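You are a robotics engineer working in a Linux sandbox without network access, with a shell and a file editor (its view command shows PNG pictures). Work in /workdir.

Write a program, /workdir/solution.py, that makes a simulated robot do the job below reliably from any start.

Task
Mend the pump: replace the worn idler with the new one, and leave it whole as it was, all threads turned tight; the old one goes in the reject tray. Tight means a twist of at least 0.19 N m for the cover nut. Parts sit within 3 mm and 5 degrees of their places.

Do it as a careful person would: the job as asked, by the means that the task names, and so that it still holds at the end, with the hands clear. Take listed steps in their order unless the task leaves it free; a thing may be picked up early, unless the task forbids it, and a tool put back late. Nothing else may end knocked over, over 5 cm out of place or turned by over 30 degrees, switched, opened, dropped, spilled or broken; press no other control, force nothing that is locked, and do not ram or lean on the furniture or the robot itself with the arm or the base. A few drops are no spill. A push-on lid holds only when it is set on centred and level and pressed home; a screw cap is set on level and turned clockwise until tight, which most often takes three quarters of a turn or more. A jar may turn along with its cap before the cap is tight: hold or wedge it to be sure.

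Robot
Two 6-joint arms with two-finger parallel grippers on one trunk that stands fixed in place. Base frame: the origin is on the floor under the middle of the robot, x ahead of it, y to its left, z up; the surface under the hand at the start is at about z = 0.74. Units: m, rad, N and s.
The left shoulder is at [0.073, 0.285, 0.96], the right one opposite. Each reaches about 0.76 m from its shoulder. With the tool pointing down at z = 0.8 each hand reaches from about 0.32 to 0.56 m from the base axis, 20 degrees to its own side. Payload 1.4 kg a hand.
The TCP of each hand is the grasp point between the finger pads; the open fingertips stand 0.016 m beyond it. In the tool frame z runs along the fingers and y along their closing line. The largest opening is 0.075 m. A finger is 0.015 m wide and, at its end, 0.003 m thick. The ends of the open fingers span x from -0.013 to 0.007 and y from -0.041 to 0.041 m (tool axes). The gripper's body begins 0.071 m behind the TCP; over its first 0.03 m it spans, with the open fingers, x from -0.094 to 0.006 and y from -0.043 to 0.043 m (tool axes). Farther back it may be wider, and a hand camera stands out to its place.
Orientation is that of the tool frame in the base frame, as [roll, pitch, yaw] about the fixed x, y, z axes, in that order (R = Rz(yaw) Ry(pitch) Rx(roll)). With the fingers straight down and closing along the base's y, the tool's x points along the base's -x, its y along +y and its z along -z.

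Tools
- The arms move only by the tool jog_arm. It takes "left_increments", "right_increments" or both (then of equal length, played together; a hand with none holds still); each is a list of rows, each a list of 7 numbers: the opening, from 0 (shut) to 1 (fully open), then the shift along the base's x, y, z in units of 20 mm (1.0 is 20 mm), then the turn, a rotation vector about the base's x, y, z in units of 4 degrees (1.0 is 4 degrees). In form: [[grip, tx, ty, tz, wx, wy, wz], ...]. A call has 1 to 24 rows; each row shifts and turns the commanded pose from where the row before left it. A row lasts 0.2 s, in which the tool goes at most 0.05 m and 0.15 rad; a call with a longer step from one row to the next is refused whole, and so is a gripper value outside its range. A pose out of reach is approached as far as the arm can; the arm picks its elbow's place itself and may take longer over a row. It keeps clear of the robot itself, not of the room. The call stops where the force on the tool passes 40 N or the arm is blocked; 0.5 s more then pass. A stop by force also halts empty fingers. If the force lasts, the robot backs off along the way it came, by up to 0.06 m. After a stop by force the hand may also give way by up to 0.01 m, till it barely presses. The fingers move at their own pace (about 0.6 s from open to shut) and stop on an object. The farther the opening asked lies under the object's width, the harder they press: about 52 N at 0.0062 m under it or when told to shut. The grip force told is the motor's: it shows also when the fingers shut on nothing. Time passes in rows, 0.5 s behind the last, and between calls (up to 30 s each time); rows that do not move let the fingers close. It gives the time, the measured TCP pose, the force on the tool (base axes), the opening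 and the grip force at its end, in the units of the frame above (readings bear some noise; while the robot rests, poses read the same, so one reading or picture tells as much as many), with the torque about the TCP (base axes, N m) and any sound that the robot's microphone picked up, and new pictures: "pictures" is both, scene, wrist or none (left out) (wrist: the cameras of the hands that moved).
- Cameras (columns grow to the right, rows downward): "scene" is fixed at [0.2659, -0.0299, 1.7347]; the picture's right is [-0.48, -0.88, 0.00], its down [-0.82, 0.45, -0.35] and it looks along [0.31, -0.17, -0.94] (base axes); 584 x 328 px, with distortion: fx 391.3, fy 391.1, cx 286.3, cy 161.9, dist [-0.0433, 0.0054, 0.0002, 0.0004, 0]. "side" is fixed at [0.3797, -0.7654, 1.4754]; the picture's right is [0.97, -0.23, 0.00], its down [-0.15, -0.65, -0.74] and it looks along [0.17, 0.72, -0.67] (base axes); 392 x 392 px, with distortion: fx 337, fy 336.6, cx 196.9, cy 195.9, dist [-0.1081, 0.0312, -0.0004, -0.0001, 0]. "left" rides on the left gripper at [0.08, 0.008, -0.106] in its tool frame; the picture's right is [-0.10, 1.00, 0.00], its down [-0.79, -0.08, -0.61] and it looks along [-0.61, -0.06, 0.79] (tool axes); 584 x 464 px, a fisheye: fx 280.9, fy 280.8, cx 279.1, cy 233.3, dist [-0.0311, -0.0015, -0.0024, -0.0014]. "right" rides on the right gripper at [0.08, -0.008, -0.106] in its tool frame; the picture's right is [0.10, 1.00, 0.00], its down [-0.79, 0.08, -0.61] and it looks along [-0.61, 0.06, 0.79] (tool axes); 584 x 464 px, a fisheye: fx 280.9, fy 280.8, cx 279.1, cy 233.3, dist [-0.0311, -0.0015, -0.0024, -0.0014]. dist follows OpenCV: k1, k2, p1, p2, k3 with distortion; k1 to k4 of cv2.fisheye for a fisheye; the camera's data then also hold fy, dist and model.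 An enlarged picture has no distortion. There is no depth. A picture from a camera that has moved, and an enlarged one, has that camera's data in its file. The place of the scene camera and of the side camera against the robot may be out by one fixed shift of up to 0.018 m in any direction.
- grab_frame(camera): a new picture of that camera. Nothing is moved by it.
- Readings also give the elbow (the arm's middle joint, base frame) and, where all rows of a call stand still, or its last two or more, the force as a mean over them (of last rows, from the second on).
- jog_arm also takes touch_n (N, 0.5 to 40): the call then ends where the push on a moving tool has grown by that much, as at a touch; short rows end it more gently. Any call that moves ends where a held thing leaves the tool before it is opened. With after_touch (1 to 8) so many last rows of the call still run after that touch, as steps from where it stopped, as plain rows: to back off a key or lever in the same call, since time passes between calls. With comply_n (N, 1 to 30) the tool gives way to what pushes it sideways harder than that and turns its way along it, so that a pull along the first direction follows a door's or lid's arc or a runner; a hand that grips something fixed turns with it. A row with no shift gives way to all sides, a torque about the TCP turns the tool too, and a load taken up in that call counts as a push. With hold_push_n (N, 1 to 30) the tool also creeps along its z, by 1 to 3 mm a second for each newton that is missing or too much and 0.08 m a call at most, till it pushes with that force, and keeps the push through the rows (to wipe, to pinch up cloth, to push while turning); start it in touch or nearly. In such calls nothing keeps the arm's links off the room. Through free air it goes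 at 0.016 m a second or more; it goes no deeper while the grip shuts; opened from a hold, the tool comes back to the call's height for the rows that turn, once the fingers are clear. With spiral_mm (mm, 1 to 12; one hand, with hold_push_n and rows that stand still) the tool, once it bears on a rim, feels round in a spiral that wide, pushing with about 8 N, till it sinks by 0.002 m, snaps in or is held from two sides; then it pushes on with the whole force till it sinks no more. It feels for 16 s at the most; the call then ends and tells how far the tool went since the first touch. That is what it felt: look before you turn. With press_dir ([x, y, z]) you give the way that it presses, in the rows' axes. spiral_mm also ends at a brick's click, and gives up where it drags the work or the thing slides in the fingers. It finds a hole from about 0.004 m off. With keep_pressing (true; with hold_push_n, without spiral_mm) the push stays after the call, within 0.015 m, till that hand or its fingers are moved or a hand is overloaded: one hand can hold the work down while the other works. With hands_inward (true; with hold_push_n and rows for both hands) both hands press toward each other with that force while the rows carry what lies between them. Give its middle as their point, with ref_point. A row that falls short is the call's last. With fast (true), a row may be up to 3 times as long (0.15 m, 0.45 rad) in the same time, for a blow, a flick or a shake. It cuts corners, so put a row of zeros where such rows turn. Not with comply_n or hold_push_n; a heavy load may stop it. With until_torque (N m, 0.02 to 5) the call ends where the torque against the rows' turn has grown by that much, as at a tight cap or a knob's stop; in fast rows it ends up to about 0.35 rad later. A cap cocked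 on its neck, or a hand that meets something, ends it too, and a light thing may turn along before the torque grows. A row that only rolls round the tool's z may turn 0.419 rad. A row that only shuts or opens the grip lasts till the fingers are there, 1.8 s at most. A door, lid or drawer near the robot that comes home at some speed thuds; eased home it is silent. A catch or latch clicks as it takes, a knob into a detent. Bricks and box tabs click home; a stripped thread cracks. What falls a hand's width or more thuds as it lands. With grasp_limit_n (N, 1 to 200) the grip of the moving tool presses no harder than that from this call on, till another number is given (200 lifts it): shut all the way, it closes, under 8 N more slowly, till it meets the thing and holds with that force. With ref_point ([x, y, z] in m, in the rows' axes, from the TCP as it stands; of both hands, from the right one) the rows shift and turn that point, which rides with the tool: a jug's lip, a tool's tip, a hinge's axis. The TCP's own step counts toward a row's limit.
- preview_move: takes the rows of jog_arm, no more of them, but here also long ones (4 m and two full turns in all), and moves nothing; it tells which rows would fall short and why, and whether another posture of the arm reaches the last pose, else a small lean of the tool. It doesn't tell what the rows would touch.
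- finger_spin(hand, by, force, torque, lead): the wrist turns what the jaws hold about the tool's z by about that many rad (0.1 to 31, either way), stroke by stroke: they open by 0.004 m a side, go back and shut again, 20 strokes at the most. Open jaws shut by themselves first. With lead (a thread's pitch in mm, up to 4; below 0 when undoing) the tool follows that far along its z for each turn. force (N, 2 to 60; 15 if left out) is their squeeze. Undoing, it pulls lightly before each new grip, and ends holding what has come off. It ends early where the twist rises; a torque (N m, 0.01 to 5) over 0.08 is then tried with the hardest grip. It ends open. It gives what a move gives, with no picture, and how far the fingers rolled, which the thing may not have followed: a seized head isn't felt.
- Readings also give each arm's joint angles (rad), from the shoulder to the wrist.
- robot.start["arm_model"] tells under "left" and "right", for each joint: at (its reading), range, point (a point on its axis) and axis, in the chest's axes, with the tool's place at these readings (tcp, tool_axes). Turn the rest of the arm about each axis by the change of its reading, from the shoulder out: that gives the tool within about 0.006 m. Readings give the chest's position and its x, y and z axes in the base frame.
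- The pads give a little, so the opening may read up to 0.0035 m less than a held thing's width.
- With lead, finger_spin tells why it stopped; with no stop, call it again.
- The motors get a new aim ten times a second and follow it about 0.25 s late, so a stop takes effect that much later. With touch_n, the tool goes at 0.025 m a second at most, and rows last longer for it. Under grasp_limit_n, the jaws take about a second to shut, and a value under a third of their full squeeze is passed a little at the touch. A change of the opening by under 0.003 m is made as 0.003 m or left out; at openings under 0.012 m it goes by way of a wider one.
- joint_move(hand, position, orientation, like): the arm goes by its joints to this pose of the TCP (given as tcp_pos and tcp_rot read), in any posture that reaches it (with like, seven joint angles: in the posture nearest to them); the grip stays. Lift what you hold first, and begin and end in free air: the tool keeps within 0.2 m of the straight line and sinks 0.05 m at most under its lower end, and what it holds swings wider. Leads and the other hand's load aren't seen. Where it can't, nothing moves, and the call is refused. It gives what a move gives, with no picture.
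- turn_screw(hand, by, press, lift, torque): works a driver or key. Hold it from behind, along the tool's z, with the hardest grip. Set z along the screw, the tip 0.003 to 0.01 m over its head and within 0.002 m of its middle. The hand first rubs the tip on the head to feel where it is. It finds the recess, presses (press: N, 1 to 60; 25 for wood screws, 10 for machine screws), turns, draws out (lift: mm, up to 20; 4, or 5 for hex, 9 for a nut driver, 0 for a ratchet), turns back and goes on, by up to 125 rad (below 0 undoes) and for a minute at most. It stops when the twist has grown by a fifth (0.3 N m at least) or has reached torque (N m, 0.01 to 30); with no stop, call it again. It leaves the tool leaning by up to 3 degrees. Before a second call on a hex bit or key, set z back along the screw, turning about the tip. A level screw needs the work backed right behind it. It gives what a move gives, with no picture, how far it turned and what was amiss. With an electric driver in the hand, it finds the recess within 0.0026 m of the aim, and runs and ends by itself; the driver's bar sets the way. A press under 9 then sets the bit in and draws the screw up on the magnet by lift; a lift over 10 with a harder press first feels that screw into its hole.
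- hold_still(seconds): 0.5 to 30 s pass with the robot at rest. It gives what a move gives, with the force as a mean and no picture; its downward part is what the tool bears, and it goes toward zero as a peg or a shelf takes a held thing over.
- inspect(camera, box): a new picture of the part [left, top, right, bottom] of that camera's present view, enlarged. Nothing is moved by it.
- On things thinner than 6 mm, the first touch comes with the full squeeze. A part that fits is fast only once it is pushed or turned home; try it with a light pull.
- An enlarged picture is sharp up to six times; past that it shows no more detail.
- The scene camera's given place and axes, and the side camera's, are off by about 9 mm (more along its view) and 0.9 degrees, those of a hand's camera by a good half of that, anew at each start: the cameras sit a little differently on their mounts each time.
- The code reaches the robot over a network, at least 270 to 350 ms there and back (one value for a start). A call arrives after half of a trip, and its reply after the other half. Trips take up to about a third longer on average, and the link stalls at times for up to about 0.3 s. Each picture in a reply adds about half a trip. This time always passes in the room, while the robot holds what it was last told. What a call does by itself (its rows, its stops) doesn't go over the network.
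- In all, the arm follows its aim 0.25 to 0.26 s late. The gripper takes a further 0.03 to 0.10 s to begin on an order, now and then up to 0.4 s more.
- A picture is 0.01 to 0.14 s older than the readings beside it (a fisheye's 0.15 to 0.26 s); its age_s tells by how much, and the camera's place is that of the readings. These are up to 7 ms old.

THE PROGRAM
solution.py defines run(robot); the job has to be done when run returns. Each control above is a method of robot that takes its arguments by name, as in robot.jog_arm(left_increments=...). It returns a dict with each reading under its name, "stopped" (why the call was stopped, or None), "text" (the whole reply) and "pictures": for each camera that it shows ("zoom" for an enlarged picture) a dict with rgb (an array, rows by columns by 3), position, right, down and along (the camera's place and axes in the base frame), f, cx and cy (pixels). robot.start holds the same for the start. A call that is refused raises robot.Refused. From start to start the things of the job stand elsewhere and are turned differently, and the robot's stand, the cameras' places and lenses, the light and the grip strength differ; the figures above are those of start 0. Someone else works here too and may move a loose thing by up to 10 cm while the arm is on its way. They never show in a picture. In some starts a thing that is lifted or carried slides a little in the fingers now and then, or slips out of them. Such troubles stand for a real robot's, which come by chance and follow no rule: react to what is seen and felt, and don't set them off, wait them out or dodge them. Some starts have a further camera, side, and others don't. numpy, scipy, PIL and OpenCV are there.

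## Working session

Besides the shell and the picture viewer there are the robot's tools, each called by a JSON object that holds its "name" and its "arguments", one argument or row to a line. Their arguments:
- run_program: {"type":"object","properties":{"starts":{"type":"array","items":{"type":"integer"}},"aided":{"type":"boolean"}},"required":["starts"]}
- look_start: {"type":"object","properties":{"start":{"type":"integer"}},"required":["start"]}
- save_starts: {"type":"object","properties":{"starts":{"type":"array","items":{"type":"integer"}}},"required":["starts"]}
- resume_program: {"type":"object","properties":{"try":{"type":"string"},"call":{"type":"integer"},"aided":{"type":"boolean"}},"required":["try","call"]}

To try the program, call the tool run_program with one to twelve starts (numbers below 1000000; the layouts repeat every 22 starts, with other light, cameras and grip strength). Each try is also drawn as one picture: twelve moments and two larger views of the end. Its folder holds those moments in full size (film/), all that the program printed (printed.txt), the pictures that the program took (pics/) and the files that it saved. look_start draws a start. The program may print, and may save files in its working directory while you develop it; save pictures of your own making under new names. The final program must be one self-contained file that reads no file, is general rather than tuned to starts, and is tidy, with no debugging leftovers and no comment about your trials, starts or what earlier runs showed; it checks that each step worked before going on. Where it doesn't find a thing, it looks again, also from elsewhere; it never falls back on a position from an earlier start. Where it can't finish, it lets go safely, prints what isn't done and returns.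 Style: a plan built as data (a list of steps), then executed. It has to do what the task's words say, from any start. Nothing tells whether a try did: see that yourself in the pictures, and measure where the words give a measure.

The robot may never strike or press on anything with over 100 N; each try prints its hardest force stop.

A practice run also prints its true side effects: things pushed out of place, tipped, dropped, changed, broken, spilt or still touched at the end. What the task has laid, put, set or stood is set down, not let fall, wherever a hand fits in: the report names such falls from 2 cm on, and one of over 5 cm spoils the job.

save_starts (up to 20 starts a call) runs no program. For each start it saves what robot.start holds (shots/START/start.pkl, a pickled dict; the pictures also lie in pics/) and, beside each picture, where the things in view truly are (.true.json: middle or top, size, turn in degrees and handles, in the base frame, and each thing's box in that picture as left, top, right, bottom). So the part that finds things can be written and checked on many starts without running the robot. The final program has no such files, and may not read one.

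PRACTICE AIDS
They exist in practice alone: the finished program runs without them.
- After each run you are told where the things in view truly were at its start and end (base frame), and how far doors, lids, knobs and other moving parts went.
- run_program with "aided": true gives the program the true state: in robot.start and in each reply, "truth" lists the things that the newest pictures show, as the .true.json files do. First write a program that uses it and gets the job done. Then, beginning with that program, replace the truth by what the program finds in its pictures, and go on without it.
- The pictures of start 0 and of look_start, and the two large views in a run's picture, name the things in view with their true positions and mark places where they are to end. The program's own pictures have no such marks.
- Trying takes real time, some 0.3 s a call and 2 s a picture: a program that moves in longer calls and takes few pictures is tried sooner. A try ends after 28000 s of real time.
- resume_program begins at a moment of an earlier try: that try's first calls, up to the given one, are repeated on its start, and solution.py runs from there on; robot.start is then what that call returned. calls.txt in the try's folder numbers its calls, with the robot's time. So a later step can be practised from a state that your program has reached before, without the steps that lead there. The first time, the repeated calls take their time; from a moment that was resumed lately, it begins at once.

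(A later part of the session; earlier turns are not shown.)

```bash
cd /workdir && wc -l src/*.py && sed -n 1,400p src/e_job.py
```

```text
   92 src/a_geometry.py
  187 src/b_shapes.py
  322 src/c_vision.py
  248 src/d_arm.py
  931 src/e_job.py
 1780 total
# ---------------------------------------------------------------- the parts

LEANS = {lean * DEG: cost for lean, cost in
         [(10, 0), (0, 0.15), (20, 0.4), (30, 1.5), (40, 3), (-10, 1), (-20, 1.5), (-30, 2.5), (-35, 3.2)]}
YAWS = np.arange(24) * 15 * DEG
PAD = at(2.5, 0, -9)
ROUND, ACROSS, ENDWISE = (1, 1, 0), (0, 1, 0), (0, 0, 1)
HOLDS = {PULLEY: [(9.5, 51, ROUND), (8, 15.5, ENDWISE)],
         NUT: [(15, 25, ROUND), (10.5, 20.5, ENDWISE)],
         COVER: [(12, 57.5, ACROSS)],
         IDLER: [(30, 13, ROUND), (9, 40, ROUND)]}
GREATEST_TILT = {PULLEY: 90 * DEG, NUT: 180 * DEG, COVER: 45 * DEG, IDLER: 135 * DEG}
RED, RUST = [(1.6, 6), (1, 1.7)], [(1.35, 2.1), (1.25, 1.8)]
GREY, BRASS = [(0.93, 1.3), (0.93, 1.7)], [(1, 1.9), (1.7, 5)]


class Grip:
    """The tool's pose in a part's frame, and how far the fingers open to go round the part."""

    def __init__(self, tool, hold, play=20):
        height, width, _ = hold
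        self.tool, self.centre, self.width = tool, np.array([0, 0, height * MM]), width * MM
        self.opening = min((width + play) * MM, FULL_OPENING)

    def attitudes(self):
        """The attitudes that leaning the hand gives the part, each with a cost that grows with its tilt."""
        turned = [(cost, pose((pointing_down(lean) @ inv(self.tool))[:3, :3])) for lean, cost in LEANS.items()]
        return [(0.3 * cost + 12 * max(0, tilt_of(attitude) - 5 * DEG), attitude) for cost, attitude in turned]


class Part:
    """A thing and where it is. Going down to its seat, it first meets the pump with its underside at `entry`.

    Its holds tell at which height the fingers can take it, how wide it is there, and along which of its axes they
    may close; the first hold is the usual one. Its colour is the range of red over green and of green over blue."""

    def __init__(self, name, shape, colour=None, seat=None, entry=0, seated=True):
        self.name, self.shape, self.colour, self.seat, self.entry = name, shape, colour, seat, entry * MM
        self.holds = HOLDS.get(shape)
        self.seated, self.place = seated, seat if seated else None
        self.lost = self.dropped = False

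    def grip(self, yaw, lean):
        """The usual grip."""
        return Grip(at(z=self.holds[0][0], yaw=yaw) @ pointing_down(lean) @ PAD, self.holds[0])

    def grips(self):
        """All grips on the part as it lies, each with a cost. The fingertips stay above what it lies on."""
        floor, grips = self.shape.heights(self.place)[0] + 1.2 * MM, []
        for (rank, hold), play in product(enumerate(self.holds), (20, 9)):
            height, width, axes = hold
            shut, wide = (Hand((width + more) * MM).hull() for more in (4, play))
            for (lean, cost), yaw in product(LEANS.items(), YAWS):
                hand = (inv(self.place) @ at(yaw=yaw) @ pointing_down(lean))[:3, :3]
                if norm(hand[:, 1] * axes) < 0.82:
                    continue
                tool = self.place @ pose(swing(hand[:, 1], hand[:, 1] * axes) @ hand, [0, 0, height * MM]) @ PAD
                rise = max(0, floor - apply(tool, wide)[:, 2].min())
                grip = Grip(inv(self.place) @ withdrawn(tool, rise), hold, play)
                if rise < 7 * MM and not self.shape.holds(apply(grip.tool, shut), 0).any():
                    grips.append((cost + 2 * rank + (play < 20) + 4 * abs(tool[2, 1]), grip))
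        return grips

    def pushes(self, ahead):
        """Poses of the shut hand, as grips with a cost, from which it can push the part in a level direction."""
        hull, fingers, pushes = apply(self.place, self.shape.hull()), Hand(0).hull(), []
        low, high = self.shape.heights(self.place)
        for depth, side, (lean, cost) in product((0.8, 0.6, 0.4, 0.25), range(-90, 91, 30), LEANS.items()):
            tip = np.r_[apply(self.place, self.shape.middle)[:2], high - depth * (high - low)]
            tool = pose(rot([0, 0, np.arctan2(ahead[1], ahead[0]) + side * DEG]), tip) @ pointing_down(lean) @ at(z=-16)
            points = apply(tool, fingers)
            overlap = (points[points[:, 2] < high + 2 * MM] @ ahead).max() - (hull @ ahead).min()
            tool[:3, 3] -= ahead * (overlap + 2 * MM)
            pushes.append((0.3 * cost + 2 * (0.8 - depth), Grip(inv(self.place) @ tool, (0, 0, None), 0)))
        return pushes

    def turns(self):
        """The turns that leave the part as it is."""
        return YAWS if self.shape is NUT else np.arange(12) * TOOTH if self.shape is IDLER else [0]

    def tumbled(self):
        """Attitudes in which the part may have come to lie, as turns about its middle."""
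        spins = np.arange(0, self.shape.period, 10 * DEG) if self.shape.period else [0]
        return [at(yaw=way) @ pose(rot([0, tilt, 0])) @ at(yaw=spin - way) @ pose(place=-self.shape.middle)
                for tilt in np.arange(0, GREATEST_TILT.get(self.shape, 0) + DEG, TURN / 16)
                for way in np.linspace(0, TURN, max(1, round(18 * np.sin(tilt))), endpoint=False) for spin in spins]

    def upright(self, place):
        """The upright pose nearest to one that is a little tilted."""
        centre = np.array([0, 0, self.holds[0][0] * MM if self.holds else 0])
        return pose(rot([0, 0, yaw_of(place)]), apply(place, centre) - centre)

    def slack(self, across, up, tilt, turn):
        return [across * MM, across * MM, up * MM, tilt * DEG, tilt * DEG, (turn if self.shape.period else 1e-3) * DEG]

    def clear_of(self, tool):
        """The tool's pose when it has gone up from a grip till the fingertips are above the part."""
        return withdrawn(tool, self.shape.heights(self.place)[1] + 28 * MM - tool[2, 3])


class Astray(Trouble):
    """A part is not where it was thought to be."""

    def __init__(self, part, how):
        super().__init__(f"the {part.name} {how}")
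        self.part = part


# ---------------------------------------------------------------- the job

PITCH, THREAD = 1.25 * MM, 6.3 * MM
SNUG, TIGHT, AIMED_TWIST = 0.2, 0.3, 0.38
SQUEEZE = 60
HEADINGS = np.array([15, -15, 45, 0, 30, -35]) * DEG
PUMP_SLACK = [5 * MM] * 3 + [1 * DEG] * 3
KEYWAY_SLACK = [1 * MM, 1 * MM, 1e-5, 1e-4, 1e-4, 15 * DEG]
WIDE_SLACK = [30 * MM] * 3 + [6 * DEG] * 3


class Job:
    def __init__(self, robot):
        self.robot, self.arm, self.bench = robot, Arm(robot), Bench()
        self.parts = {part.name: part for part in (
            Part("housing", BASE, seat=HERE),
            Part("driving gear", DRIVE, seat=at(-AXLE_X, 0, FLOOR_Z)),
            Part("tray", TRAY, RED, seated=False),
            Part("pulley", PULLEY, GREY, at(-AXLE_X, 0, PULLEY_Z), SHAFT_TOP_Z),
            Part("first nut", NUT, BRASS, at(STUD_X, 0, COVER_TOP_Z), STUD_TOP_Z),
            Part("second nut", NUT, BRASS, at(-STUD_X, 0, COVER_TOP_Z), STUD_TOP_Z),
            Part("cover", COVER, GREY, at(0, 0, DECK_Z), SHAFT_TOP_Z),
            Part("worn idler", IDLER, RUST, at(AXLE_X, 0, FLOOR_Z, TOOTH / 2), DECK_Z),
            Part("new idler", IDLER, GREY, at(AXLE_X, 0, FLOOR_Z, TOOTH / 2), DECK_Z, seated=False))}
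        self.held, self.grip = None, None

    # ------------------------------------------------------------ looking

    def standing(self, *but):
        """The parts that are known to stand on the bench or to sit in the pump."""
        return [part for part in self.parts.values()
                if part.place is not None and not part.lost and part not in (self.held, *but)]

    def bodies(self, *but):
        return [(part.shape, part.place) for part in self.standing(*but)]

    def landmarks(self, *but):
        return [part for part in self.standing(*but) if part.seated and part.shape not in (IDLER, DRIVE)]

    def in_the_way(self, *but):
        """All that may hide something, in the camera's frame."""
        hand = [(Hand(self.arm.width), HERE)]
        if self.held and self.held not in but:
            hand.append((self.held.shape, inv(self.grip.tool)))
        return placed(self.bodies(*but), inv(self.arm.camera)) + placed(hand, inv(self.arm.mount))

    def carried(self):
        """The pose of the held part."""
        return self.arm.tool @ inv(self.grip.tool)

    def see(self, loose=None):
        """Looks at what the hand holds, and at the pump but for a `loose` part of it. Returns the last picture."""
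        arm = self.arm
        if self.held and (self.held.shape is not IDLER or self.carried()[2, 3] > DECK_Z * MM):
            self.see_held()
        near = self.carried() if self.held else loose and loose.place
        needed = None if near is None else apply(inv(arm.camera) @ near, (self.held or loose).shape.points)
        view = arm.look(apply(inv(arm.camera), BASE.points), needed)
        fixed = self.landmarks(loose)
        bodies, others, guess = [(p.shape, p.place) for p in fixed], self.in_the_way(*fixed), inv(arm.camera)
        match = follow(view, bodies, others, guess, PUMP_SLACK, 24)
        if match.support < 0.75:
            match = best_of([match, self.seek(view, bodies, others, guess)])
        if match.support < 0.6 or match.count < 80:
            raise Trouble("the pump does not look as it should")
        arm.sighted(inv(arm.mount @ match.frame))
        return view

    @staticmethod
    def seek(view, bodies, others, guess):
        """Finds the pump in a picture where its pose is only roughly known."""
        frames = [pose(guess[:3, :3], guess[:3, 3] * scale) @ at(yaw=yaw * DEG)
                  for scale in (0.94, 0.97, 1, 1.03, 1.06) for yaw in (-6, -3, 0, 3, 6)]
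        match = refine(view, bodies, others, sweep(view, bodies, others, frames, 90)[0], WIDE_SLACK,
                       reaches=(8, 6, 4, 3, 2, 1.5, 1.2))
        return follow(view, bodies, others, match.frame, WIDE_SLACK, 10)

    def see_held(self):
        """Finds how the part sits in the fingers, where it may have slid or swung."""
        part, arm = self.held, self.arm
        guess, others = inv(self.grip.tool @ arm.mount), self.in_the_way(part)
        view = arm.look(apply(guess, part.shape.points))
        match = follow(view, [(part.shape, HERE)], others, guess, part.slack(2, 2, 2, 2), 50)
        if match.support < 0.7:
            frames = [inv(self.grip.tool @ pose(rot([0, angle, 0]), [0, 0, -slide]) @ arm.mount)
                      for angle in np.arange(-30, 31, 5) * DEG for slide in (0, 6 * MM)]
            match = best_of([match, *rummage(view, part.shape, others, frames, 80, part.slack(5, 5, 6, 6))])
        if match.support < 0.55:
            raise Trouble(f"the {part.name} does not sit in the fingers as it should")
        self.grip.tool = inv(arm.mount @ match.frame)

    def zoom(self, part, middle, reach):
        """An enlarged picture of the space in which a part lies whose middle is within `reach` of a point."""
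        half = part.shape.high - part.shape.middle
        corners = [middle + grid(1, half[0] + reach, z).reshape(-1, 3) for z in (-half[2], half[2])]
        return self.arm.look(apply(inv(self.arm.camera), np.vstack(corners)))

    def may_lie(self, part, place):
        """Whether a loose part can be at a pose: not under the bench, high above it or inside another part."""
        core = apply(place, part.shape.core())
        return -15 * MM < part.shape.heights(place)[0] < 105 * MM and all(
            other.holds(apply(inv(there), core), 0).mean() < 0.1 for other, there in self.bodies(part))

    def has_colour(self, view, part, frame):
        """Whether a picture shows a part's colour at a pose."""
        core = apply(frame, part.shape.core())
        colours = view.colours(core[view.shows(view.pixels(core)) & unhidden(core, np.zeros(3), self.in_the_way(part))])
        return len(colours) > 5 and all(low < np.median(ratios) < high for (low, high), ratios
                                        in zip(part.colour, (colours[:, :2] / colours[:, 1:]).T))

    def any_way_up(self, view, part, middle, reach, rises=(0,), least=0.42):
        """The best fit of a part that lies in any attitude near a point, or so much higher on the line of sight."""
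        camera, others, attitudes = self.arm.camera, self.in_the_way(part), part.tumbled()
        sight, best = camera[:3, 3] - middle, Match(HERE)
        frames = [inv(camera) @ pose(place=middle + sight * rise / sight[2]) @ attitude
                  for rise in rises for attitude in attitudes]
        question = part.shape, others, frames, reach * view.focal[0] / norm(sight), part.slack(15, 15, 15, 15)
        matches = rummage(view, *question)
        if part.shape is NUT:
            matches += [refine(view, [(NUT, HERE)], others, match.frame, part.slack(2, 2, 3, 3), reaches=(2, 1.5, 1.2))
                        for match in rummage(view.brass(), *question)]
        for match in matches:
            if match.support > 0.5 and self.may_lie(part, camera @ match.frame):
                rating = likeness(view, part.shape, others, match.frame)
                if rating > least and self.has_colour(view, part, match.frame):
                    best, least = match, rating
        return best

    def accept(self, view, part, match):
        """Notes where a match shows a part, unless the match is poor or of the wrong colour. Tells which."""
        shape, frame = part.shape, match.frame
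        if match.support < 0.5 or match.count < 60 or not self.has_colour(view, part, frame):
            return False
        seen = self.arm.camera @ frame
        upright = tilt_of(seen) < 4 * DEG
        if shape is PULLEY and upright:
            others = self.in_the_way(part)
            keyway = best_of(refine(view, [(KEYWAY, HERE)], others, frame @ at(yaw=yaw), KEYWAY_SLACK) for yaw in YAWS)
            seen = seen @ at(yaw=yaw_of(inv(frame) @ keyway.frame))
        elif part.place is not None:
            seen = max((seen @ at(yaw=yaw) for yaw in np.arange(0, TURN, shape.period or DEG)),
                       key=lambda alike: (alike * part.place)[:3, :3].sum())
        part.place, part.lost = part.upright(seen) if upright else seen, False
        if part.holds and upright and norm(gap(part.seat, seen)[:2]) < 4 * MM and seen[2, 3] < part.entry + 4 * MM:
            part.place[:2, 3], part.seated = part.seat[:2, 3], True
        return True

    def examine(self, part, guess, reach=25 * MM):
        """Looks closely for a part near a pose, and notes where it is. Tells whether it is there."""
        shape, middle = part.shape, apply(guess, part.shape.middle)
        view = self.zoom(part, middle, reach)
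        frame, body, others = inv(self.arm.camera) @ guess, [(shape, HERE)], self.in_the_way(part)
        if tilt_of(guess) > DEG:
            match = follow(view, body, others, frame, part.slack(10, 10, 6, 10), 40)
        else:
            yaws = np.arange(-15, 15, 2) * DEG if shape.period else [0]
            starts = frame, frame @ search(view, body, frame, reach, max(0.5 * MM, shape.high[0] / 80), yaws)[0]
            match = best_of(follow(view, body, others, start, part.slack(10, 4, 0.7, 10), 10) for start in starts)
        rating = likeness(view, shape, others, match.frame) if part.holds else 1
        if rating < (0.58 if shape is NUT else 0.42) and part in self.standing():
            other = self.any_way_up(view, part, middle, reach + 15 * MM, least=max(rating + 0.05, 0.42))
            if self.accept(view, part, other):
                return True
        return rating > 0.3 and self.accept(view, part, match)

    def overlook(self, vantage):
        """Maps the bench from a pose above it. Returns the picture."""
        arm = self.arm
        self.travel(vantage, FULL_OPENING)
        with suppress(Trouble):
            self.see()
        view = arm.look_round()
        self.bench.update(view, arm.camera, self.in_the_way())
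        return view

    def spot(self, part, view):
        """Tries the likeliest places of an upright part in an overview. Tells whether it is at one of them."""
        shape, strange = part.shape, grown(self.bench.strange, 3)

        def possible(points):
            taken = [norm(points - other.place[:3, 3], axis=-1) < 20 * MM for other in self.standing(part)
                     if other.shape is not TRAY]
            return self.bench.lookup(strange, points) & ~np.any(taken, 0)

        yaws = np.arange(0, shape.period, 5 * DEG) if shape.period else [0]
        guesses = search(view, [(shape, HERE)], inv(self.arm.camera), 0.36, max(1.2 * MM, shape.high[0] / 28), yaws, 3,
                         possible)
        return any(self.examine(part, guess, 12 * MM) for guess in guesses)

    def loose_brass(self, view):
        """The places at a lying nut's height where an overview shows brass that belongs to nothing known."""
        eye, height, known = self.arm.camera[:3, 3], NUT.middle[2], [PORTS]
        known += [apply(place, BUSHES if shape is COVER else NUT.middle[None]) for shape, place in self.bodies()
                  if shape in (COVER, NUT)]
        known = eye + (np.vstack(known) - eye) * (height - eye[2]) / (np.vstack(known)[:, 2:] - eye[2])
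        return [place for place in glints(view, self.arm.camera, height) if norm(known - place, axis=1).min() > 10 * MM]

    def hunt(self, part, view):
        """Searches an overview piece by piece for a fallen part, outward from where it was last."""
        last = np.r_[part.place[:2, 3], part.shape.middle[2]]
        places, reach = grid(2, 0.12).reshape(-1, 3) + last, 70 * MM
        if part.shape is NUT:
            places, reach = self.loose_brass(view), 14 * MM
        for place in sorted(filter(self.arm.can_see, places), key=lambda place: norm(place - last)):
            view = self.zoom(part, place, reach)
            rises = np.array([0, 28, 56, 84] if norm(place) < 0.17 else [0]) * MM
            if self.accept(view, part, self.any_way_up(view, part, place, reach, rises, 0.42 + norm(place - last) / 3)):
                return True
        return False

    def find(self, part):
        """Looks for a lost part from one place after another, first toward where it was."""
        arm = self.arm
        vantages = [arm.vantage(heading) for heading in (self.heading(part.place), *HEADINGS)]
        vantages[1:1] = [arm.within_reach(at(0, 0, 170, self.unrolled(HERE) + side * DEG) @ pointing_down(0))
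                         for side in (100, -100)]
        for vantage in vantages:
            view = self.overlook(vantage)
            if (part.shape is not NUT and self.spot(part, view)) or self.hunt(part, view):
                return
        raise Hopeless(f"the {part.name} is nowhere to be seen")

    def locate(self, part):
        """Finds a part anew from close by."""
        before = part.place
        if part is self.held or (part.seated and not part.dropped):
            self.see()
        elif part.seated:
            self.gauge(part)
        elif not self.examine(part, before):
            raise Astray(part, "is not where it was")
        elif norm(gap(before, part.place)[3:]) > 20 * DEG:
            raise Trouble(f"the {part.name} lies otherwise than it seemed")

    def gauge(self, part):
        """Looks at a part that sits on the pump and notes how high it is. Returns its height over its seat."""
        view, arm = self.see(part), self.arm
        body, others, guess = [(part.shape, HERE)], self.in_the_way(part), inv(arm.camera) @ part.place
        slack = part.slack(0.1 if part.shape is NUT else 1, 10, 0.5, 3)
        match = best_of(refine(view, body, others, guess @ at(z=z), slack, guess) for z in (-1.5, 0, 1.5))
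        if match.support < 0.55:
            raise Astray(part, "does not sit on the pump")
        seen = arm.camera @ match.frame
        part.place = pose(rot([0, 0, yaw_of(seen)]), seen[:3, 3])
        return part.place[2, 3] - part.seat[2, 3]

    def heading(self, place):
        return self.arm.chain.heading(self.arm.in_base(place)[:3, 3])

    def unrolled(self, place):
        """The yaw that the hand has over a place when its wrist is not rolled."""
        return self.arm.chain.roll(self.arm.in_base(pose(pointing_down(0)[:3, :3], place[:3, 3])))

    # ------------------------------------------------------------ choosing poses

    def hits(self, points, margin, *but):
        """Whether any of some points comes within a margin of a part."""
        return any(shape.holds(apply(inv(place), points), margin).any() for shape, place in self.bodies(*but))

    def strain(self, part, place, grip):
        """How badly it suits the hand to grip a part at a place: infinite out of reach, or if it hits something."""
        tool = place @ grip.tool
        room = min(self.arm.room(tool), self.arm.room(raised(tool, max(part.entry + 45 * MM - tool[2, 3], 0.03))))
        points = apply(tool, Hand(grip.opening).hull())
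        points = points[points[:, 2] < 105 * MM]
        away = points[norm(points[:, :2] - tool[:2, 3], axis=1) > part.shape.high[0] + 30 * MM]
        if room < 0.04 or (points[:, 2] < -8 * MM).any() or (away[:, 2] < 12 * MM).any():
            return np.inf
        if self.hits(points, 2.5 * MM, part) or self.hits(apply(tool, closing(grip.opening, grip.width)), 0, part):
            return np.inf
        over_strange = away[self.bench.lookup(self.bench.strange, away), 2]
        return (1.5 * self.hits(points, 6 * MM, part) + 0.4 * self.hits(points, 12 * MM, part)
                + 5 * max(0, 0.15 - room) + 2 * (over_strange < 80 * MM).any() + 8 * (over_strange < 40 * MM).any())

    def easiest(self, part, options, bound=np.inf, known=None):
        """Of (cost, place, grip), the one that suits best, with its strain added; None if none is under `bound`."""
        known = {} if known is None else known
        chain, frame = self.arm.chain, self.arm.in_base(HERE)
        rolled = [(cost + 0.1 * roll ** 2, place, grip) for cost, place, grip in options
                  for roll in [chain.roll(frame @ place @ grip.tool)] if abs(roll) < 2.1]
        best = None
        for cost, place, grip in sorted(rolled, key=lambda option: option[0]):
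            if cost >= bound:
                break
            key = grip.opening, *(place @ grip.tool).round(4).flat
            if key not in known:
                known[key] = self.strain(part, place, grip)
            cost += known[key]
            if cost < bound:
                best, bound = (cost, place, grip), cost
        return best
```

```bash
cd /workdir && sed -n 400,931p src/e_job.py
```

```text
    def grip_for(self, part, goals):
        """The usual grip that suits best both for taking a part and for bringing it to one of `goals`, or None."""
        yaws = [0, np.pi] if part.shape is COVER else YAWS
        options = [(cost, part.place, part.grip(yaw, lean)) for lean, cost in LEANS.items() if lean >= 0
                   for yaw in yaws]
        best, bound, known = None, np.inf, {}
        while take := self.easiest(part, options, bound, known):
            cost, _, grip = take
            options = [option for option in options if option[2] is not grip]
            if bring := self.easiest(part, [(*goal, grip) for goal in goals], bound - cost, known):
                best, bound = grip, cost + bring[0]
        return best

    def any_grip(self, part):
        """The grip on a part, however it lies, with which it can be put down most nearly upright; or None."""
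        best = self.easiest(part, [(cost + min(cost for cost, _ in grip.attitudes()), part.place, grip)
                                   for cost, grip in part.grips()])
        return best and best[2]

    def choose_goal(self, goals):
        """Of pairs of a cost and a pose, the pose to which the held part is best brought."""
        best = self.easiest(self.held, [(*goal, self.grip) for goal in goals])
        if best is None:
            raise Trouble(f"the {self.held.name} cannot be brought to its place")
        return best[1]

    def free_spots(self, part):
        """Bare places on the bench, the cheaper the more room they leave and the easier they are to reach."""
        clearance = self.bench.clearance(self.bodies(part))
        outline = part.shape.hull()[::3]
        frame, shoulder = self.arm.in_base(HERE), self.arm.chain.points[0]
        spots = []
        for place in self.bench.cells[::3, ::3][clearance[::3, ::3] > 30 * MM]:
            there = apply(frame, place)
            cost = (norm(place) + 2 * norm((place - part.place[:3, 3])[:2])
                    + 15 * max(0, norm((there - shoulder)[:2]) - 0.43) + 30 * max(0, 0.32 - there[0]))
            for yaw in np.arange(8) * TURN / 8 if part.shape is COVER else [0]:
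                spot = pose(rot([0, 0, yaw]), place)
                room = self.bench.lookup(clearance, apply(spot, outline)).min()
                if room > 15 * MM and cost < 2:
                    spots.append((cost + 30 * max(0, 55 * MM - room), spot))
        spots = sorted(spots, key=lambda spot: spot[0])[:80 if part.shape is COVER else 16]
        return [(cost, spot @ at(yaw=yaw)) for cost, spot in spots for yaw in ([0] if part.shape is COVER else YAWS)]

    def stands(self):
        """Poses in which to put the held part on the bench: upright, or else as nearly so as the hand can turn it.

        One that will not stand up is put crosswise to the arm, where the hand can lean farthest both ways."""
        shape, spots = self.held.shape, self.free_spots(self.held)
        along = np.array([abs(np.cos(yaw_of(spot) - self.unrolled(spot))) for _, spot in spots])
        goals = list(spots)
        for cost, attitude in self.grip.attitudes():
            foot = np.r_[apply(attitude, shape.middle)[:2], shape.heights(attitude)[0]]
            costs = cost + 0.1 + 1.5 * along * (tilt_of(attitude) > 25 * DEG)
            goals += [(more + extra, spot @ pose(place=-foot) @ attitude) for more, (extra, spot) in zip(costs, spots)]
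        return goals

    def tray_spots(self):
        """Places in the tray; the far ones are reached by setting the part down on its rim."""
        tray = self.parts["tray"].place
        out = self.heading(tray) - yaw_of(self.arm.in_base(HERE))
        spots = []
        for x, y in (0, 0), (22, 0), (-22, 0), (22, 10), (22, -10), (-22, 10), (-22, -10):
            for tilt in np.array([0, 10, 20, 30]) * DEG:
                place = apply(tray, np.array([x, y, 4 + 21 * np.sin(tilt)]) * MM)
                tipped = pose(rot(tilt * np.array([np.sin(out), -np.cos(out), 0])), place)
                spots += [(np.hypot(x, y) / 100 + 3 * tilt, tipped @ at(yaw=yaw)) for yaw in YAWS]
        return spots

    def stroke(self, nut, leans=(10 * DEG, 15 * DEG, 20 * DEG)):
        """The lean with which the hand can turn a nut farthest, and the two ends of that turn."""
        yaws, choices = self.unrolled(nut.seat) + np.arange(-110, 111, 10) * DEG, []
        for lean in leans:
            fits = [self.strain(nut, nut.seat, nut.grip(yaw, lean)) < 1.5 for yaw in yaws]
            choices += [(min(b - a, 18) - lean / (2 * DEG) - abs(a + b - 22) / 100, lean, yaws[a], yaws[b])
                        for a in range(len(yaws)) for b in range(a + 4, min(a + 19, len(yaws))) if all(fits[a:b + 1])]
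        if not choices:
            raise Trouble(f"there is no way to turn the {nut.name}")
        return max(choices)[1:]

    # ------------------------------------------------------------ moving

    def check(self, stopped=None):
        """Makes sure that a move ran through and that the hand still holds what it held.

        If the part has slipped and the fingers have caught anything else, that is lowered before they open."""
        arm = self.arm
        if self.held and arm.width < self.grip.width - 5 * MM:
            part, self.held = self.held, None
            arm.grip(0)
            if arm.width > 3 * MM:
                arm.go(raised(arm.tool, 20 * MM - arm.tool[2, 3]), pace=0.003, touch_n=10)
            arm.grip(arm.width + 10 * MM)
            part.place, part.dropped = self.carried(), True
            raise Astray(part, "left the fingers")
        if stopped:
            raise Trouble(f"the arm was stopped: {stopped}")

    def travel(self, tool, opening=None):
        """Goes up, across and down to a pose, high enough to clear all that is known. Empty fingers open on the way."""
        arm = self.arm
        opening = arm.opening if self.held or opening is None else opening
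        start, points = arm.tool, closing(max(opening, arm.width), 10 * MM)
        if self.held:
            points = np.vstack([Hand(arm.width).hull(), apply(inv(self.grip.tool), self.held.shape.hull())])
        for height in np.array([50, 62, 75, 90, 110]) * MM:
            up, over = (arm.within_reach(raised(end, max(0, height - apply(end, points)[:, 2].min())))
                        for end in (start, tool))
            path = arm.arc(up, over)
            steps = [moved(a, share * gap(a, b)) for a, b in zip([up] + path, path) for share in np.arange(8) / 8]
            swept = np.vstack([apply(raised(step, -10 * MM), points) for step in steps])
            swept = swept[swept[:, 2] < 0.1]
            low = swept[swept[:, 2] < 75 * MM]
            if not (self.hits(swept, 12 * MM) or self.bench.lookup(self.bench.strange, low).any()):
                break
        self.check(arm.go(up, pace=0.02))
        arm.opening = opening
        self.check(arm.go(*path, raised(tool, min(over[2, 3] - tool[2, 3], 10 * MM)), tool, pace=0.02))

    def steer(self, part, aim, allowed):
        """Brings the tool to the pose that `aim` gives, looking at the part again after each move."""
        arm = self.arm
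        for attempt in range(12):
            step = gap(arm.tool, aim())
            miss = norm(np.r_[step[:2], step[2] / 4, step[3:] * part.shape.high[0] * 0.7])
            if attempt and miss < allowed * (1 + max(0, attempt - 2) / 4):
                return
            if attempt > 3 and norm(step[:3]) > 7 * MM:
                break
            self.check(arm.settle(moved(arm.tool, step * (0.5 if attempt > 1 and miss < 2 * MM else 1))))
            self.locate(part)
        raise Trouble(f"the hand does not come to rest at the {part.name}")

    def shut(self, part, grip):
        """Closes the fingers on a part that is between them."""
        arm = self.arm
        arm.grip(0, grasp_limit_n=SQUEEZE)
        if abs(arm.width - grip.width) > 3 * MM:
            arm.grip(grip.opening)
            raise Astray(part, "is not between the fingers")
        in_hand = inv(arm.tool) @ part.place
        in_hand[1, 3] -= apply(in_hand, grip.centre)[1]
        self.held, self.grip, grip.tool = part, grip, inv(in_hand)

    def let_go(self, place):
        part, self.held = self.held, None
        part.place = place
        self.arm.grip(self.grip.opening)

    def leave(self, place):
        """Lets the held part go and lifts the fingers clear of it."""
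        part = self.held
        self.let_go(place)
        self.check(self.arm.go(part.clear_of(self.arm.tool), pace=0.006))

    def reach(self, part, grip):
        """Comes down over a part till the fingers are where a grip needs them."""
        arm = self.arm
        if grip is None:
            raise Trouble(f"there is no way to grip the {part.name}")
        self.travel(raised(part.clear_of(part.place @ grip.tool), 10 * MM), grip.opening)
        self.locate(part)
        self.steer(part, lambda: part.clear_of(part.place @ grip.tool), 3 * MM)
        self.steer(part, lambda: withdrawn(part.place @ grip.tool, 4 * MM), 1.2 * MM)
        self.check(arm.settle(withdrawn(arm.tool, (part.place @ grip.tool)[2, 3] - arm.tool[2, 3])))

    def take(self, part, grip):
        self.reach(part, grip)
        self.shut(part, grip)

    def nudge(self, part):
        """Pushes a part that lies too close to something to be gripped out into the open."""
        arm, clearance, options, steps = self.arm, self.bench.clearance(self.bodies(part)), [], {}
        for ahead in ring(0, 1, 0, 15 * DEG)[:, :3]:
            path = [moved(part.place, np.r_[ahead * way, 0.0, 0, 0]) for way in np.arange(1, 5) * 10 * MM]
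            if all(self.may_lie(part, place) for place in path):
                for cost, push in part.pushes(ahead):
                    options.append((cost + 100 * max(0, 0.03 - self.bench.lookup(clearance, path[-1][:3, 3])),
                                    part.place, push))
                    steps[push] = gap(part.place, path[-1])
        best = self.easiest(part, options)
        self.reach(part, best and best[2])
        arm.go(moved(arm.tool, steps[best[2]]), pace=0.003, touch_n=10)
        self.check(arm.go(part.clear_of(arm.tool), pace=0.006))
        part.place = moved(part.place, steps[best[2]])
        raise Astray(part, "had to be pushed clear")

    def lift(self):
        """Draws the held part straight up, clear of the pump if it sits in it."""
        part, arm = self.held, self.arm
        top = raised(arm.tool, part.entry + 8 * MM - self.carried()[2, 3] if part.seated else 15 * MM)
        for force in 20, 30:
            stopped = arm.go(top, pace=0.004, touch_n=force)
            self.check()
            if not stopped:
                part.seated = False
                return
        raise Trouble(f"the {part.name} does not come off")

    def fetch(self, part, goals):
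        """Takes up a part so that it can be brought to one of `goals`; one that lies badly is first stood elsewhere."""
        grip = self.grip_for(part, goals) if tilt_of(part.place) < DEG else None
        if grip is None:
            self.park(part)
            grip = self.grip_for(part, goals)
        self.take(part, grip)
        self.lift()

    def set_down(self, goal):
        """Lowers the held part till it bears, lets go and looks where it stays."""
        part, arm = self.held, self.arm
        self.travel(raised(goal, 12 * MM) @ self.grip.tool)
        for _ in range(6):
            before = arm.tool[2, 3]
            touched = arm.go(raised(arm.tool, -20 * MM), pace=0.002, touch_n=6)
            self.check()
            if touched and (before - arm.tool[2, 3] < 3 * MM or self.carried()[2, 3] < goal[2, 3]):
                break
        else:
            raise Trouble(f"the {part.name} finds nothing to stand on")
        place = self.carried()
        if tilt_of(place) < 35 * DEG:
            place = pose(rot([0, 0, yaw_of(place)]), [*place[:2, 3], part.shape.heights(place)[0]])
        part.dropped = False
        self.leave(place)
        if not self.examine(part, place):
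            raise Astray(part, "does not stay where it was put")

    def insert(self, goal):
        """Lines the held part up over its seat and lowers it to `goal`; it pushes harder only while it is in line."""
        part, arm = self.held, self.arm

        def over(height):
            return raised(goal, height - goal[2, 3]) @ self.grip.tool

        self.travel(over(part.entry + 15 * MM))
        self.see()
        for _ in range(4):
            self.steer(part, lambda: over(part.entry + 5 * MM), 0.6 * MM)
            for push in (7, 12) if part.shape is NUT else (7, 12, 18, 26):
                arm.go(raised(arm.tool, goal[2, 3] - 6 * MM - self.carried()[2, 3]), pace=0.003, touch_n=push)
                self.check()
                self.see()
                miss = gap(goal, self.carried())
                in_line = norm(miss[:2]) < 1.5 * MM
                if miss[2] < 1.5 * MM and (in_line or part.shape is not NUT):
                    part.seated = True
                    return
                if not in_line:
                    break
            self.check(arm.go(raised(arm.tool, part.entry + 8 * MM - self.carried()[2, 3]), pace=0.004))
            self.see()
        raise Trouble(f"the {part.name} does not go onto its seat")

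    # ------------------------------------------------------------ turning nuts

    def on_stud(self):
        """The pose of the held nut, put in line with its stud."""
        return raised(self.held.seat, self.carried()[2, 3] - self.held.seat[2, 3])

    def turn(self, nut, lean, start, end, rate=0.14, **options):
        """Swings the hand round a nut's stud from one yaw to another; a gripped nut is led along its thread."""
        lead = PITCH / TURN if self.held else 0
        yaws = np.linspace(start, end, int(abs(end - start) / (0.96 * rate)) + 2)
        stopped = self.arm.trace([raised(nut.seat, lead * (yaw - start)) @ nut.grip(yaw, lean).tool for yaw in yaws],
                                 rate, **options)
        self.check()
        return stopped

    def regrip(self, nut, lean, start, end):
        """Lets a nut go, swings the hand back and takes the nut again. Returns its height over its seat."""
        arm, grip = self.arm, nut.grip(end, lean)
        self.let_go(self.on_stud())
        self.check(self.turn(nut, lean, start, end))
        for _ in range(4):
            height = self.gauge(nut)
            step = gap(arm.tool, nut.place @ grip.tool)
            if norm(step[:3]) > 1.2 * MM:
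                self.check(arm.go(moved(arm.tool, 0.7 * step), pace=0.003))
            if norm(step[:3]) < 3 * MM:
                break
        self.shut(nut, grip)
        return height

    def twist(self):
        """The torque with which a held nut resists being turned down."""
        self.arm.play(rows_for(STILL, 0, 1) * 3)
        return self.arm.reply["right_moment"][2]

    def draw_tight(self, nut, lean):
        """Turns a snug nut on by small steps. Returns the greatest twist that it took."""
        greatest = 0
        for yaw in yaw_of(self.arm.tool) - 0.04 * np.arange(8):
            self.check(self.turn(nut, lean, yaw, yaw - 0.04))
            greatest = max(greatest, self.twist())
            if greatest > AIMED_TWIST:
                break
        return greatest

    def comes_off(self):
        """Pulls lightly at the held nut; tells whether it left its stud."""
        for _ in range(2):
            self.arm.go(raised(self.arm.tool, 12 * MM), pace=0.003, touch_n=9)
            self.check()
            self.see()
            clear = self.carried()[2, 3] - self.held.seat[2, 3] - THREAD
            if not 0.6 * MM < clear < 3 * MM:
                break
        self.held.seated = clear < 1.5 * MM
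        return not self.held.seated

    # ------------------------------------------------------------ the steps of the plan

    def make_room(self):
        """Takes the left hand out of the right one's way."""
        step = np.r_[0, 0.33 - self.arm.reply["left_tcp_pos"][1], 0, 0, 0, 0]
        if step[1] > 0:
            self.arm.note(self.robot.jog_arm(left_increments=rows_for(step, FULL_OPENING, 0.025)))
            self.check(self.arm.reply["stopped"])

    def find_pump(self):
        arm, calibrated = self.arm, False
        bodies = [(part.shape, part.place) for part in self.landmarks()]
        for heading in HEADINGS:
            self.check(arm.go(*arm.arc(arm.tool, arm.vantage(heading))))
            calibrated = calibrated or arm.calibrate()
            if not calibrated:
                continue
            ahead = at(*arm.tool[:2, 3] / MM)
            guesses = search(arm.look_round(), bodies, inv(arm.camera) @ ahead, 0.3, 3 * MM, np.arange(72) * 5 * DEG, 3)
            for guess in guesses:
                frame = inv(arm.camera) @ ahead @ guess
                view = arm.look(apply(frame, 1.2 * BASE.points))
                hand = placed([(Hand(arm.width), HERE)], inv(arm.mount))
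                match = best_of(self.seek(view, bodies, hand, frame @ at(yaw=yaw)) for yaw in (0, np.pi))
                if match.support > 0.7 and match.count > 200:
                    seen = arm.in_base(arm.camera @ match.frame)
                    arm.first_guess = pose(rot([0, 0, yaw_of(seen)]), [*seen[:2, 3], BENCH_Z])
                    arm.sighted(inv(arm.mount @ match.frame))
                    return
        raise Hopeless("the pump is nowhere to be seen")

    def survey(self):
        """Maps the bench and finds the new idler and the tray on it."""
        wanted = [self.parts["tray"], self.parts["new idler"]]
        for count, heading in enumerate(HEADINGS):
            if count < 3 or wanted:
                view = self.overlook(self.arm.vantage(heading))
                wanted = [part for part in wanted if not self.spot(part, view)]
        for part in wanted:
            part.place = HERE
            self.find(part)

    def park(self, part):
        """Stands a part on a free place of the bench. One that has fallen over is turned up further each time."""
        for _ in range(6):
            if self.held is not part:
                grip = self.any_grip(part)
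                if grip is None and not part.seated:
                    self.nudge(part)
                self.take(part, grip)
                self.lift()
            self.set_down(self.choose_goal(self.stands()))
            if tilt_of(part.place) < DEG:
                return
        raise Trouble(f"the {part.name} does not stand up")

    def unscrew(self, nut):
        """Turns a nut off its stud and stands it on the bench."""
        if nut.seated:
            lean, first, last = self.stroke(nut)
            self.take(nut, nut.grip(first, lean))
            height = self.on_stud()[2, 3] - nut.seat[2, 3]
            for _ in range(45):
                self.check(self.turn(nut, lean, first, last))
                if height > 4 * MM and self.comes_off():
                    break
                height = self.regrip(nut, lean, last, first)
            else:
                raise Hopeless(f"the {nut.name} does not come off its stud")
        self.park(nut)

    def discard(self, part):
        """Stands a part in the reject tray."""
        tray = self.parts["tray"]

        def in_tray():
            return (abs(apply(inv(tray.place) @ part.place, part.shape.middle)[:2]) < TRAY.high[:2] - 8 * MM).all()

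        if part.dropped or not in_tray():
            part.dropped = False
            self.fetch(part, self.tray_spots())
            self.travel(self.arm.within_reach(raised(self.choose_goal(self.tray_spots()), 40 * MM) @ self.grip.tool))
            self.locate(tray)
            self.set_down(self.choose_goal(self.tray_spots()))
        if not in_tray():
            raise Trouble(f"the {part.name} is not in the tray")

    def read_drive(self):
        """Finds how the driving gear is turned, by its dark key and its teeth; idler and pulley go in to match."""
        drive, arm = self.parts["driving gear"], self.arm
        for side in self.unrolled(drive.seat) + np.array([55, -25, -100]) * DEG:
            self.travel(arm.within_reach(at(-AXLE_X, 0, 130, side) @ pointing_down(10 * DEG)))
            view = self.see()
            frames = [inv(arm.camera) @ drive.seat @ at(yaw=side + yaw * DEG) for yaw in range(-60, 61)]
            shades = [view.colours(apply(frame, KEY)).mean() for frame in frames]
            if min(shades) < 0.65 * np.median(shades):
                break
        else:
            raise Trouble("the key on the shaft is nowhere to be seen")
        teeth_seen = refine(view, [(DRIVE, HERE)], self.in_the_way(drive), frames[np.argmin(shades)],
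                            drive.slack(0.3, 0.3, 0.1, 5))
        yaw = yaw_of(arm.camera @ teeth_seen.frame)
        drive.place = drive.seat @ at(yaw=yaw)
        self.parts["pulley"].seat = at(-AXLE_X, 0, PULLEY_Z, yaw)
        self.parts["new idler"].seat = at(AXLE_X, 0, FLOOR_Z, TOOTH / 2 - yaw)

    def fit(self, part):
        """Puts a part on its seat in the pump."""
        goals = [(0, part.seat @ at(yaw=yaw)) for yaw in part.turns()]
        self.fetch(part, goals)
        goal = self.choose_goal(goals)
        self.insert(goal)
        self.leave(goal)
        if self.gauge(part) > 1.5 * MM:
            raise Trouble(f"the {part.name} is not down on its seat")

    def start_on_stud(self, nut):
        """Sets a nut on its stud and turns it till the thread holds it."""
        if nut.seated:
            return
        top = raised(nut.seat, THREAD)
        self.fetch(nut, [(0, top @ at(yaw=yaw)) for yaw in YAWS])
        for _ in range(4):
            lean, first, last = self.stroke(nut, [np.pi - tilt_of(self.grip.tool)])
            self.insert(top @ at(yaw=last - yaw_of(self.grip.tool)))
            self.check(self.arm.go(raised(self.arm.tool, -2 * MM)))
            self.check(self.turn(nut, lean, last, first))
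            if not self.comes_off():
                self.leave(self.on_stud())
                self.gauge(nut)
                return
        raise Trouble(f"the {nut.name} does not take its thread")

    def tighten(self, nut):
        """Turns a nut down till it is snug on the cover, and then on by small steps till it is tight."""
        self.start_on_stud(nut)
        lean, first, last = self.stroke(nut)
        self.take(nut, nut.grip(last, lean))
        height = self.on_stud()[2, 3] - nut.seat[2, 3]
        for _ in range(45):
            close = height < 1.3 * MM
            end, rate = (max(first + 0.3, last - 1.1), 0.05) if close else (first, 0.14)
            self.turn(nut, lean, last, end, rate, until_torque=SNUG)
            if close and (self.arm.reply["stopped"] or self.twist() > SNUG) and self.draw_tight(nut, lean) > TIGHT:
                self.leave(nut.seat)
                self.gauge(nut)
                return
            height = self.regrip(nut, lean, last + wrap(yaw_of(self.arm.tool) - last + 2) - 2, last)
        raise Hopeless(f"the {nut.name} does not get tight")

    def stand_clear(self):
        self.travel(self.arm.vantage(HEADINGS[0]), FULL_OPENING)

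    # ------------------------------------------------------------ carrying the plan out

    def free_hand(self):
        """Leaves what the hand holds on the pump if it sits there, and otherwise on the bench."""
        if self.held and self.held.seated:
            self.leave(self.on_stud() if self.held.shape is NUT else self.carried())
        elif self.held:
            with suppress(Trouble):
                self.see_held()
            self.park(self.held)

    def carry_out(self, action, *names):
        """Does one step. After a setback it looks for what has gone astray, frees the hand and begins the step anew."""
        for _ in range(16):
            try:
                for part in self.parts.values():
                    if part.lost:
                        self.find(part)
                self.free_hand()
                return action(self, *(self.parts[name] for name in names))
            except (Trouble, self.robot.Refused) as trouble:
                print(f"Setback: {trouble}.")
                if isinstance(trouble, Astray):
                    trouble.part.lost, trouble.part.seated = True, False
        raise Hopeless("the step keeps failing")

    def give_up(self):
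        """Puts down what the hand holds and takes the hand away."""
        for action in self.free_hand, self.stand_clear:
            with suppress(Trouble, self.robot.Refused):
                action()


PLAN = [
    (Job.make_room,),
    (Job.find_pump,),
    (Job.survey,),
    (Job.park, "pulley"),
    (Job.unscrew, "first nut"),
    (Job.unscrew, "second nut"),
    (Job.park, "cover"),
    (Job.discard, "worn idler"),
    (Job.read_drive,),
    (Job.fit, "new idler"),
    (Job.read_drive,),
    (Job.fit, "cover"),
    (Job.start_on_stud, "first nut"),
    (Job.start_on_stud, "second nut"),
    (Job.tighten, "first nut"),
    (Job.tighten, "second nut"),
    (Job.read_drive,),
    (Job.fit, "pulley"),
    (Job.stand_clear,),
]


def run(robot):
    job = Job(robot)
    for index, step in enumerate(PLAN):
        try:
            job.carry_out(*step)
        except Hopeless as reason:
            job.give_up()
            left = (" ".join([action.__name__.replace("_", " "), *names]) for action, *names in PLAN[index:])
            print(f"Stopped, as {reason}. Not done: {', '.join(left)}.")
            return
    print("The pump is mended.")
```

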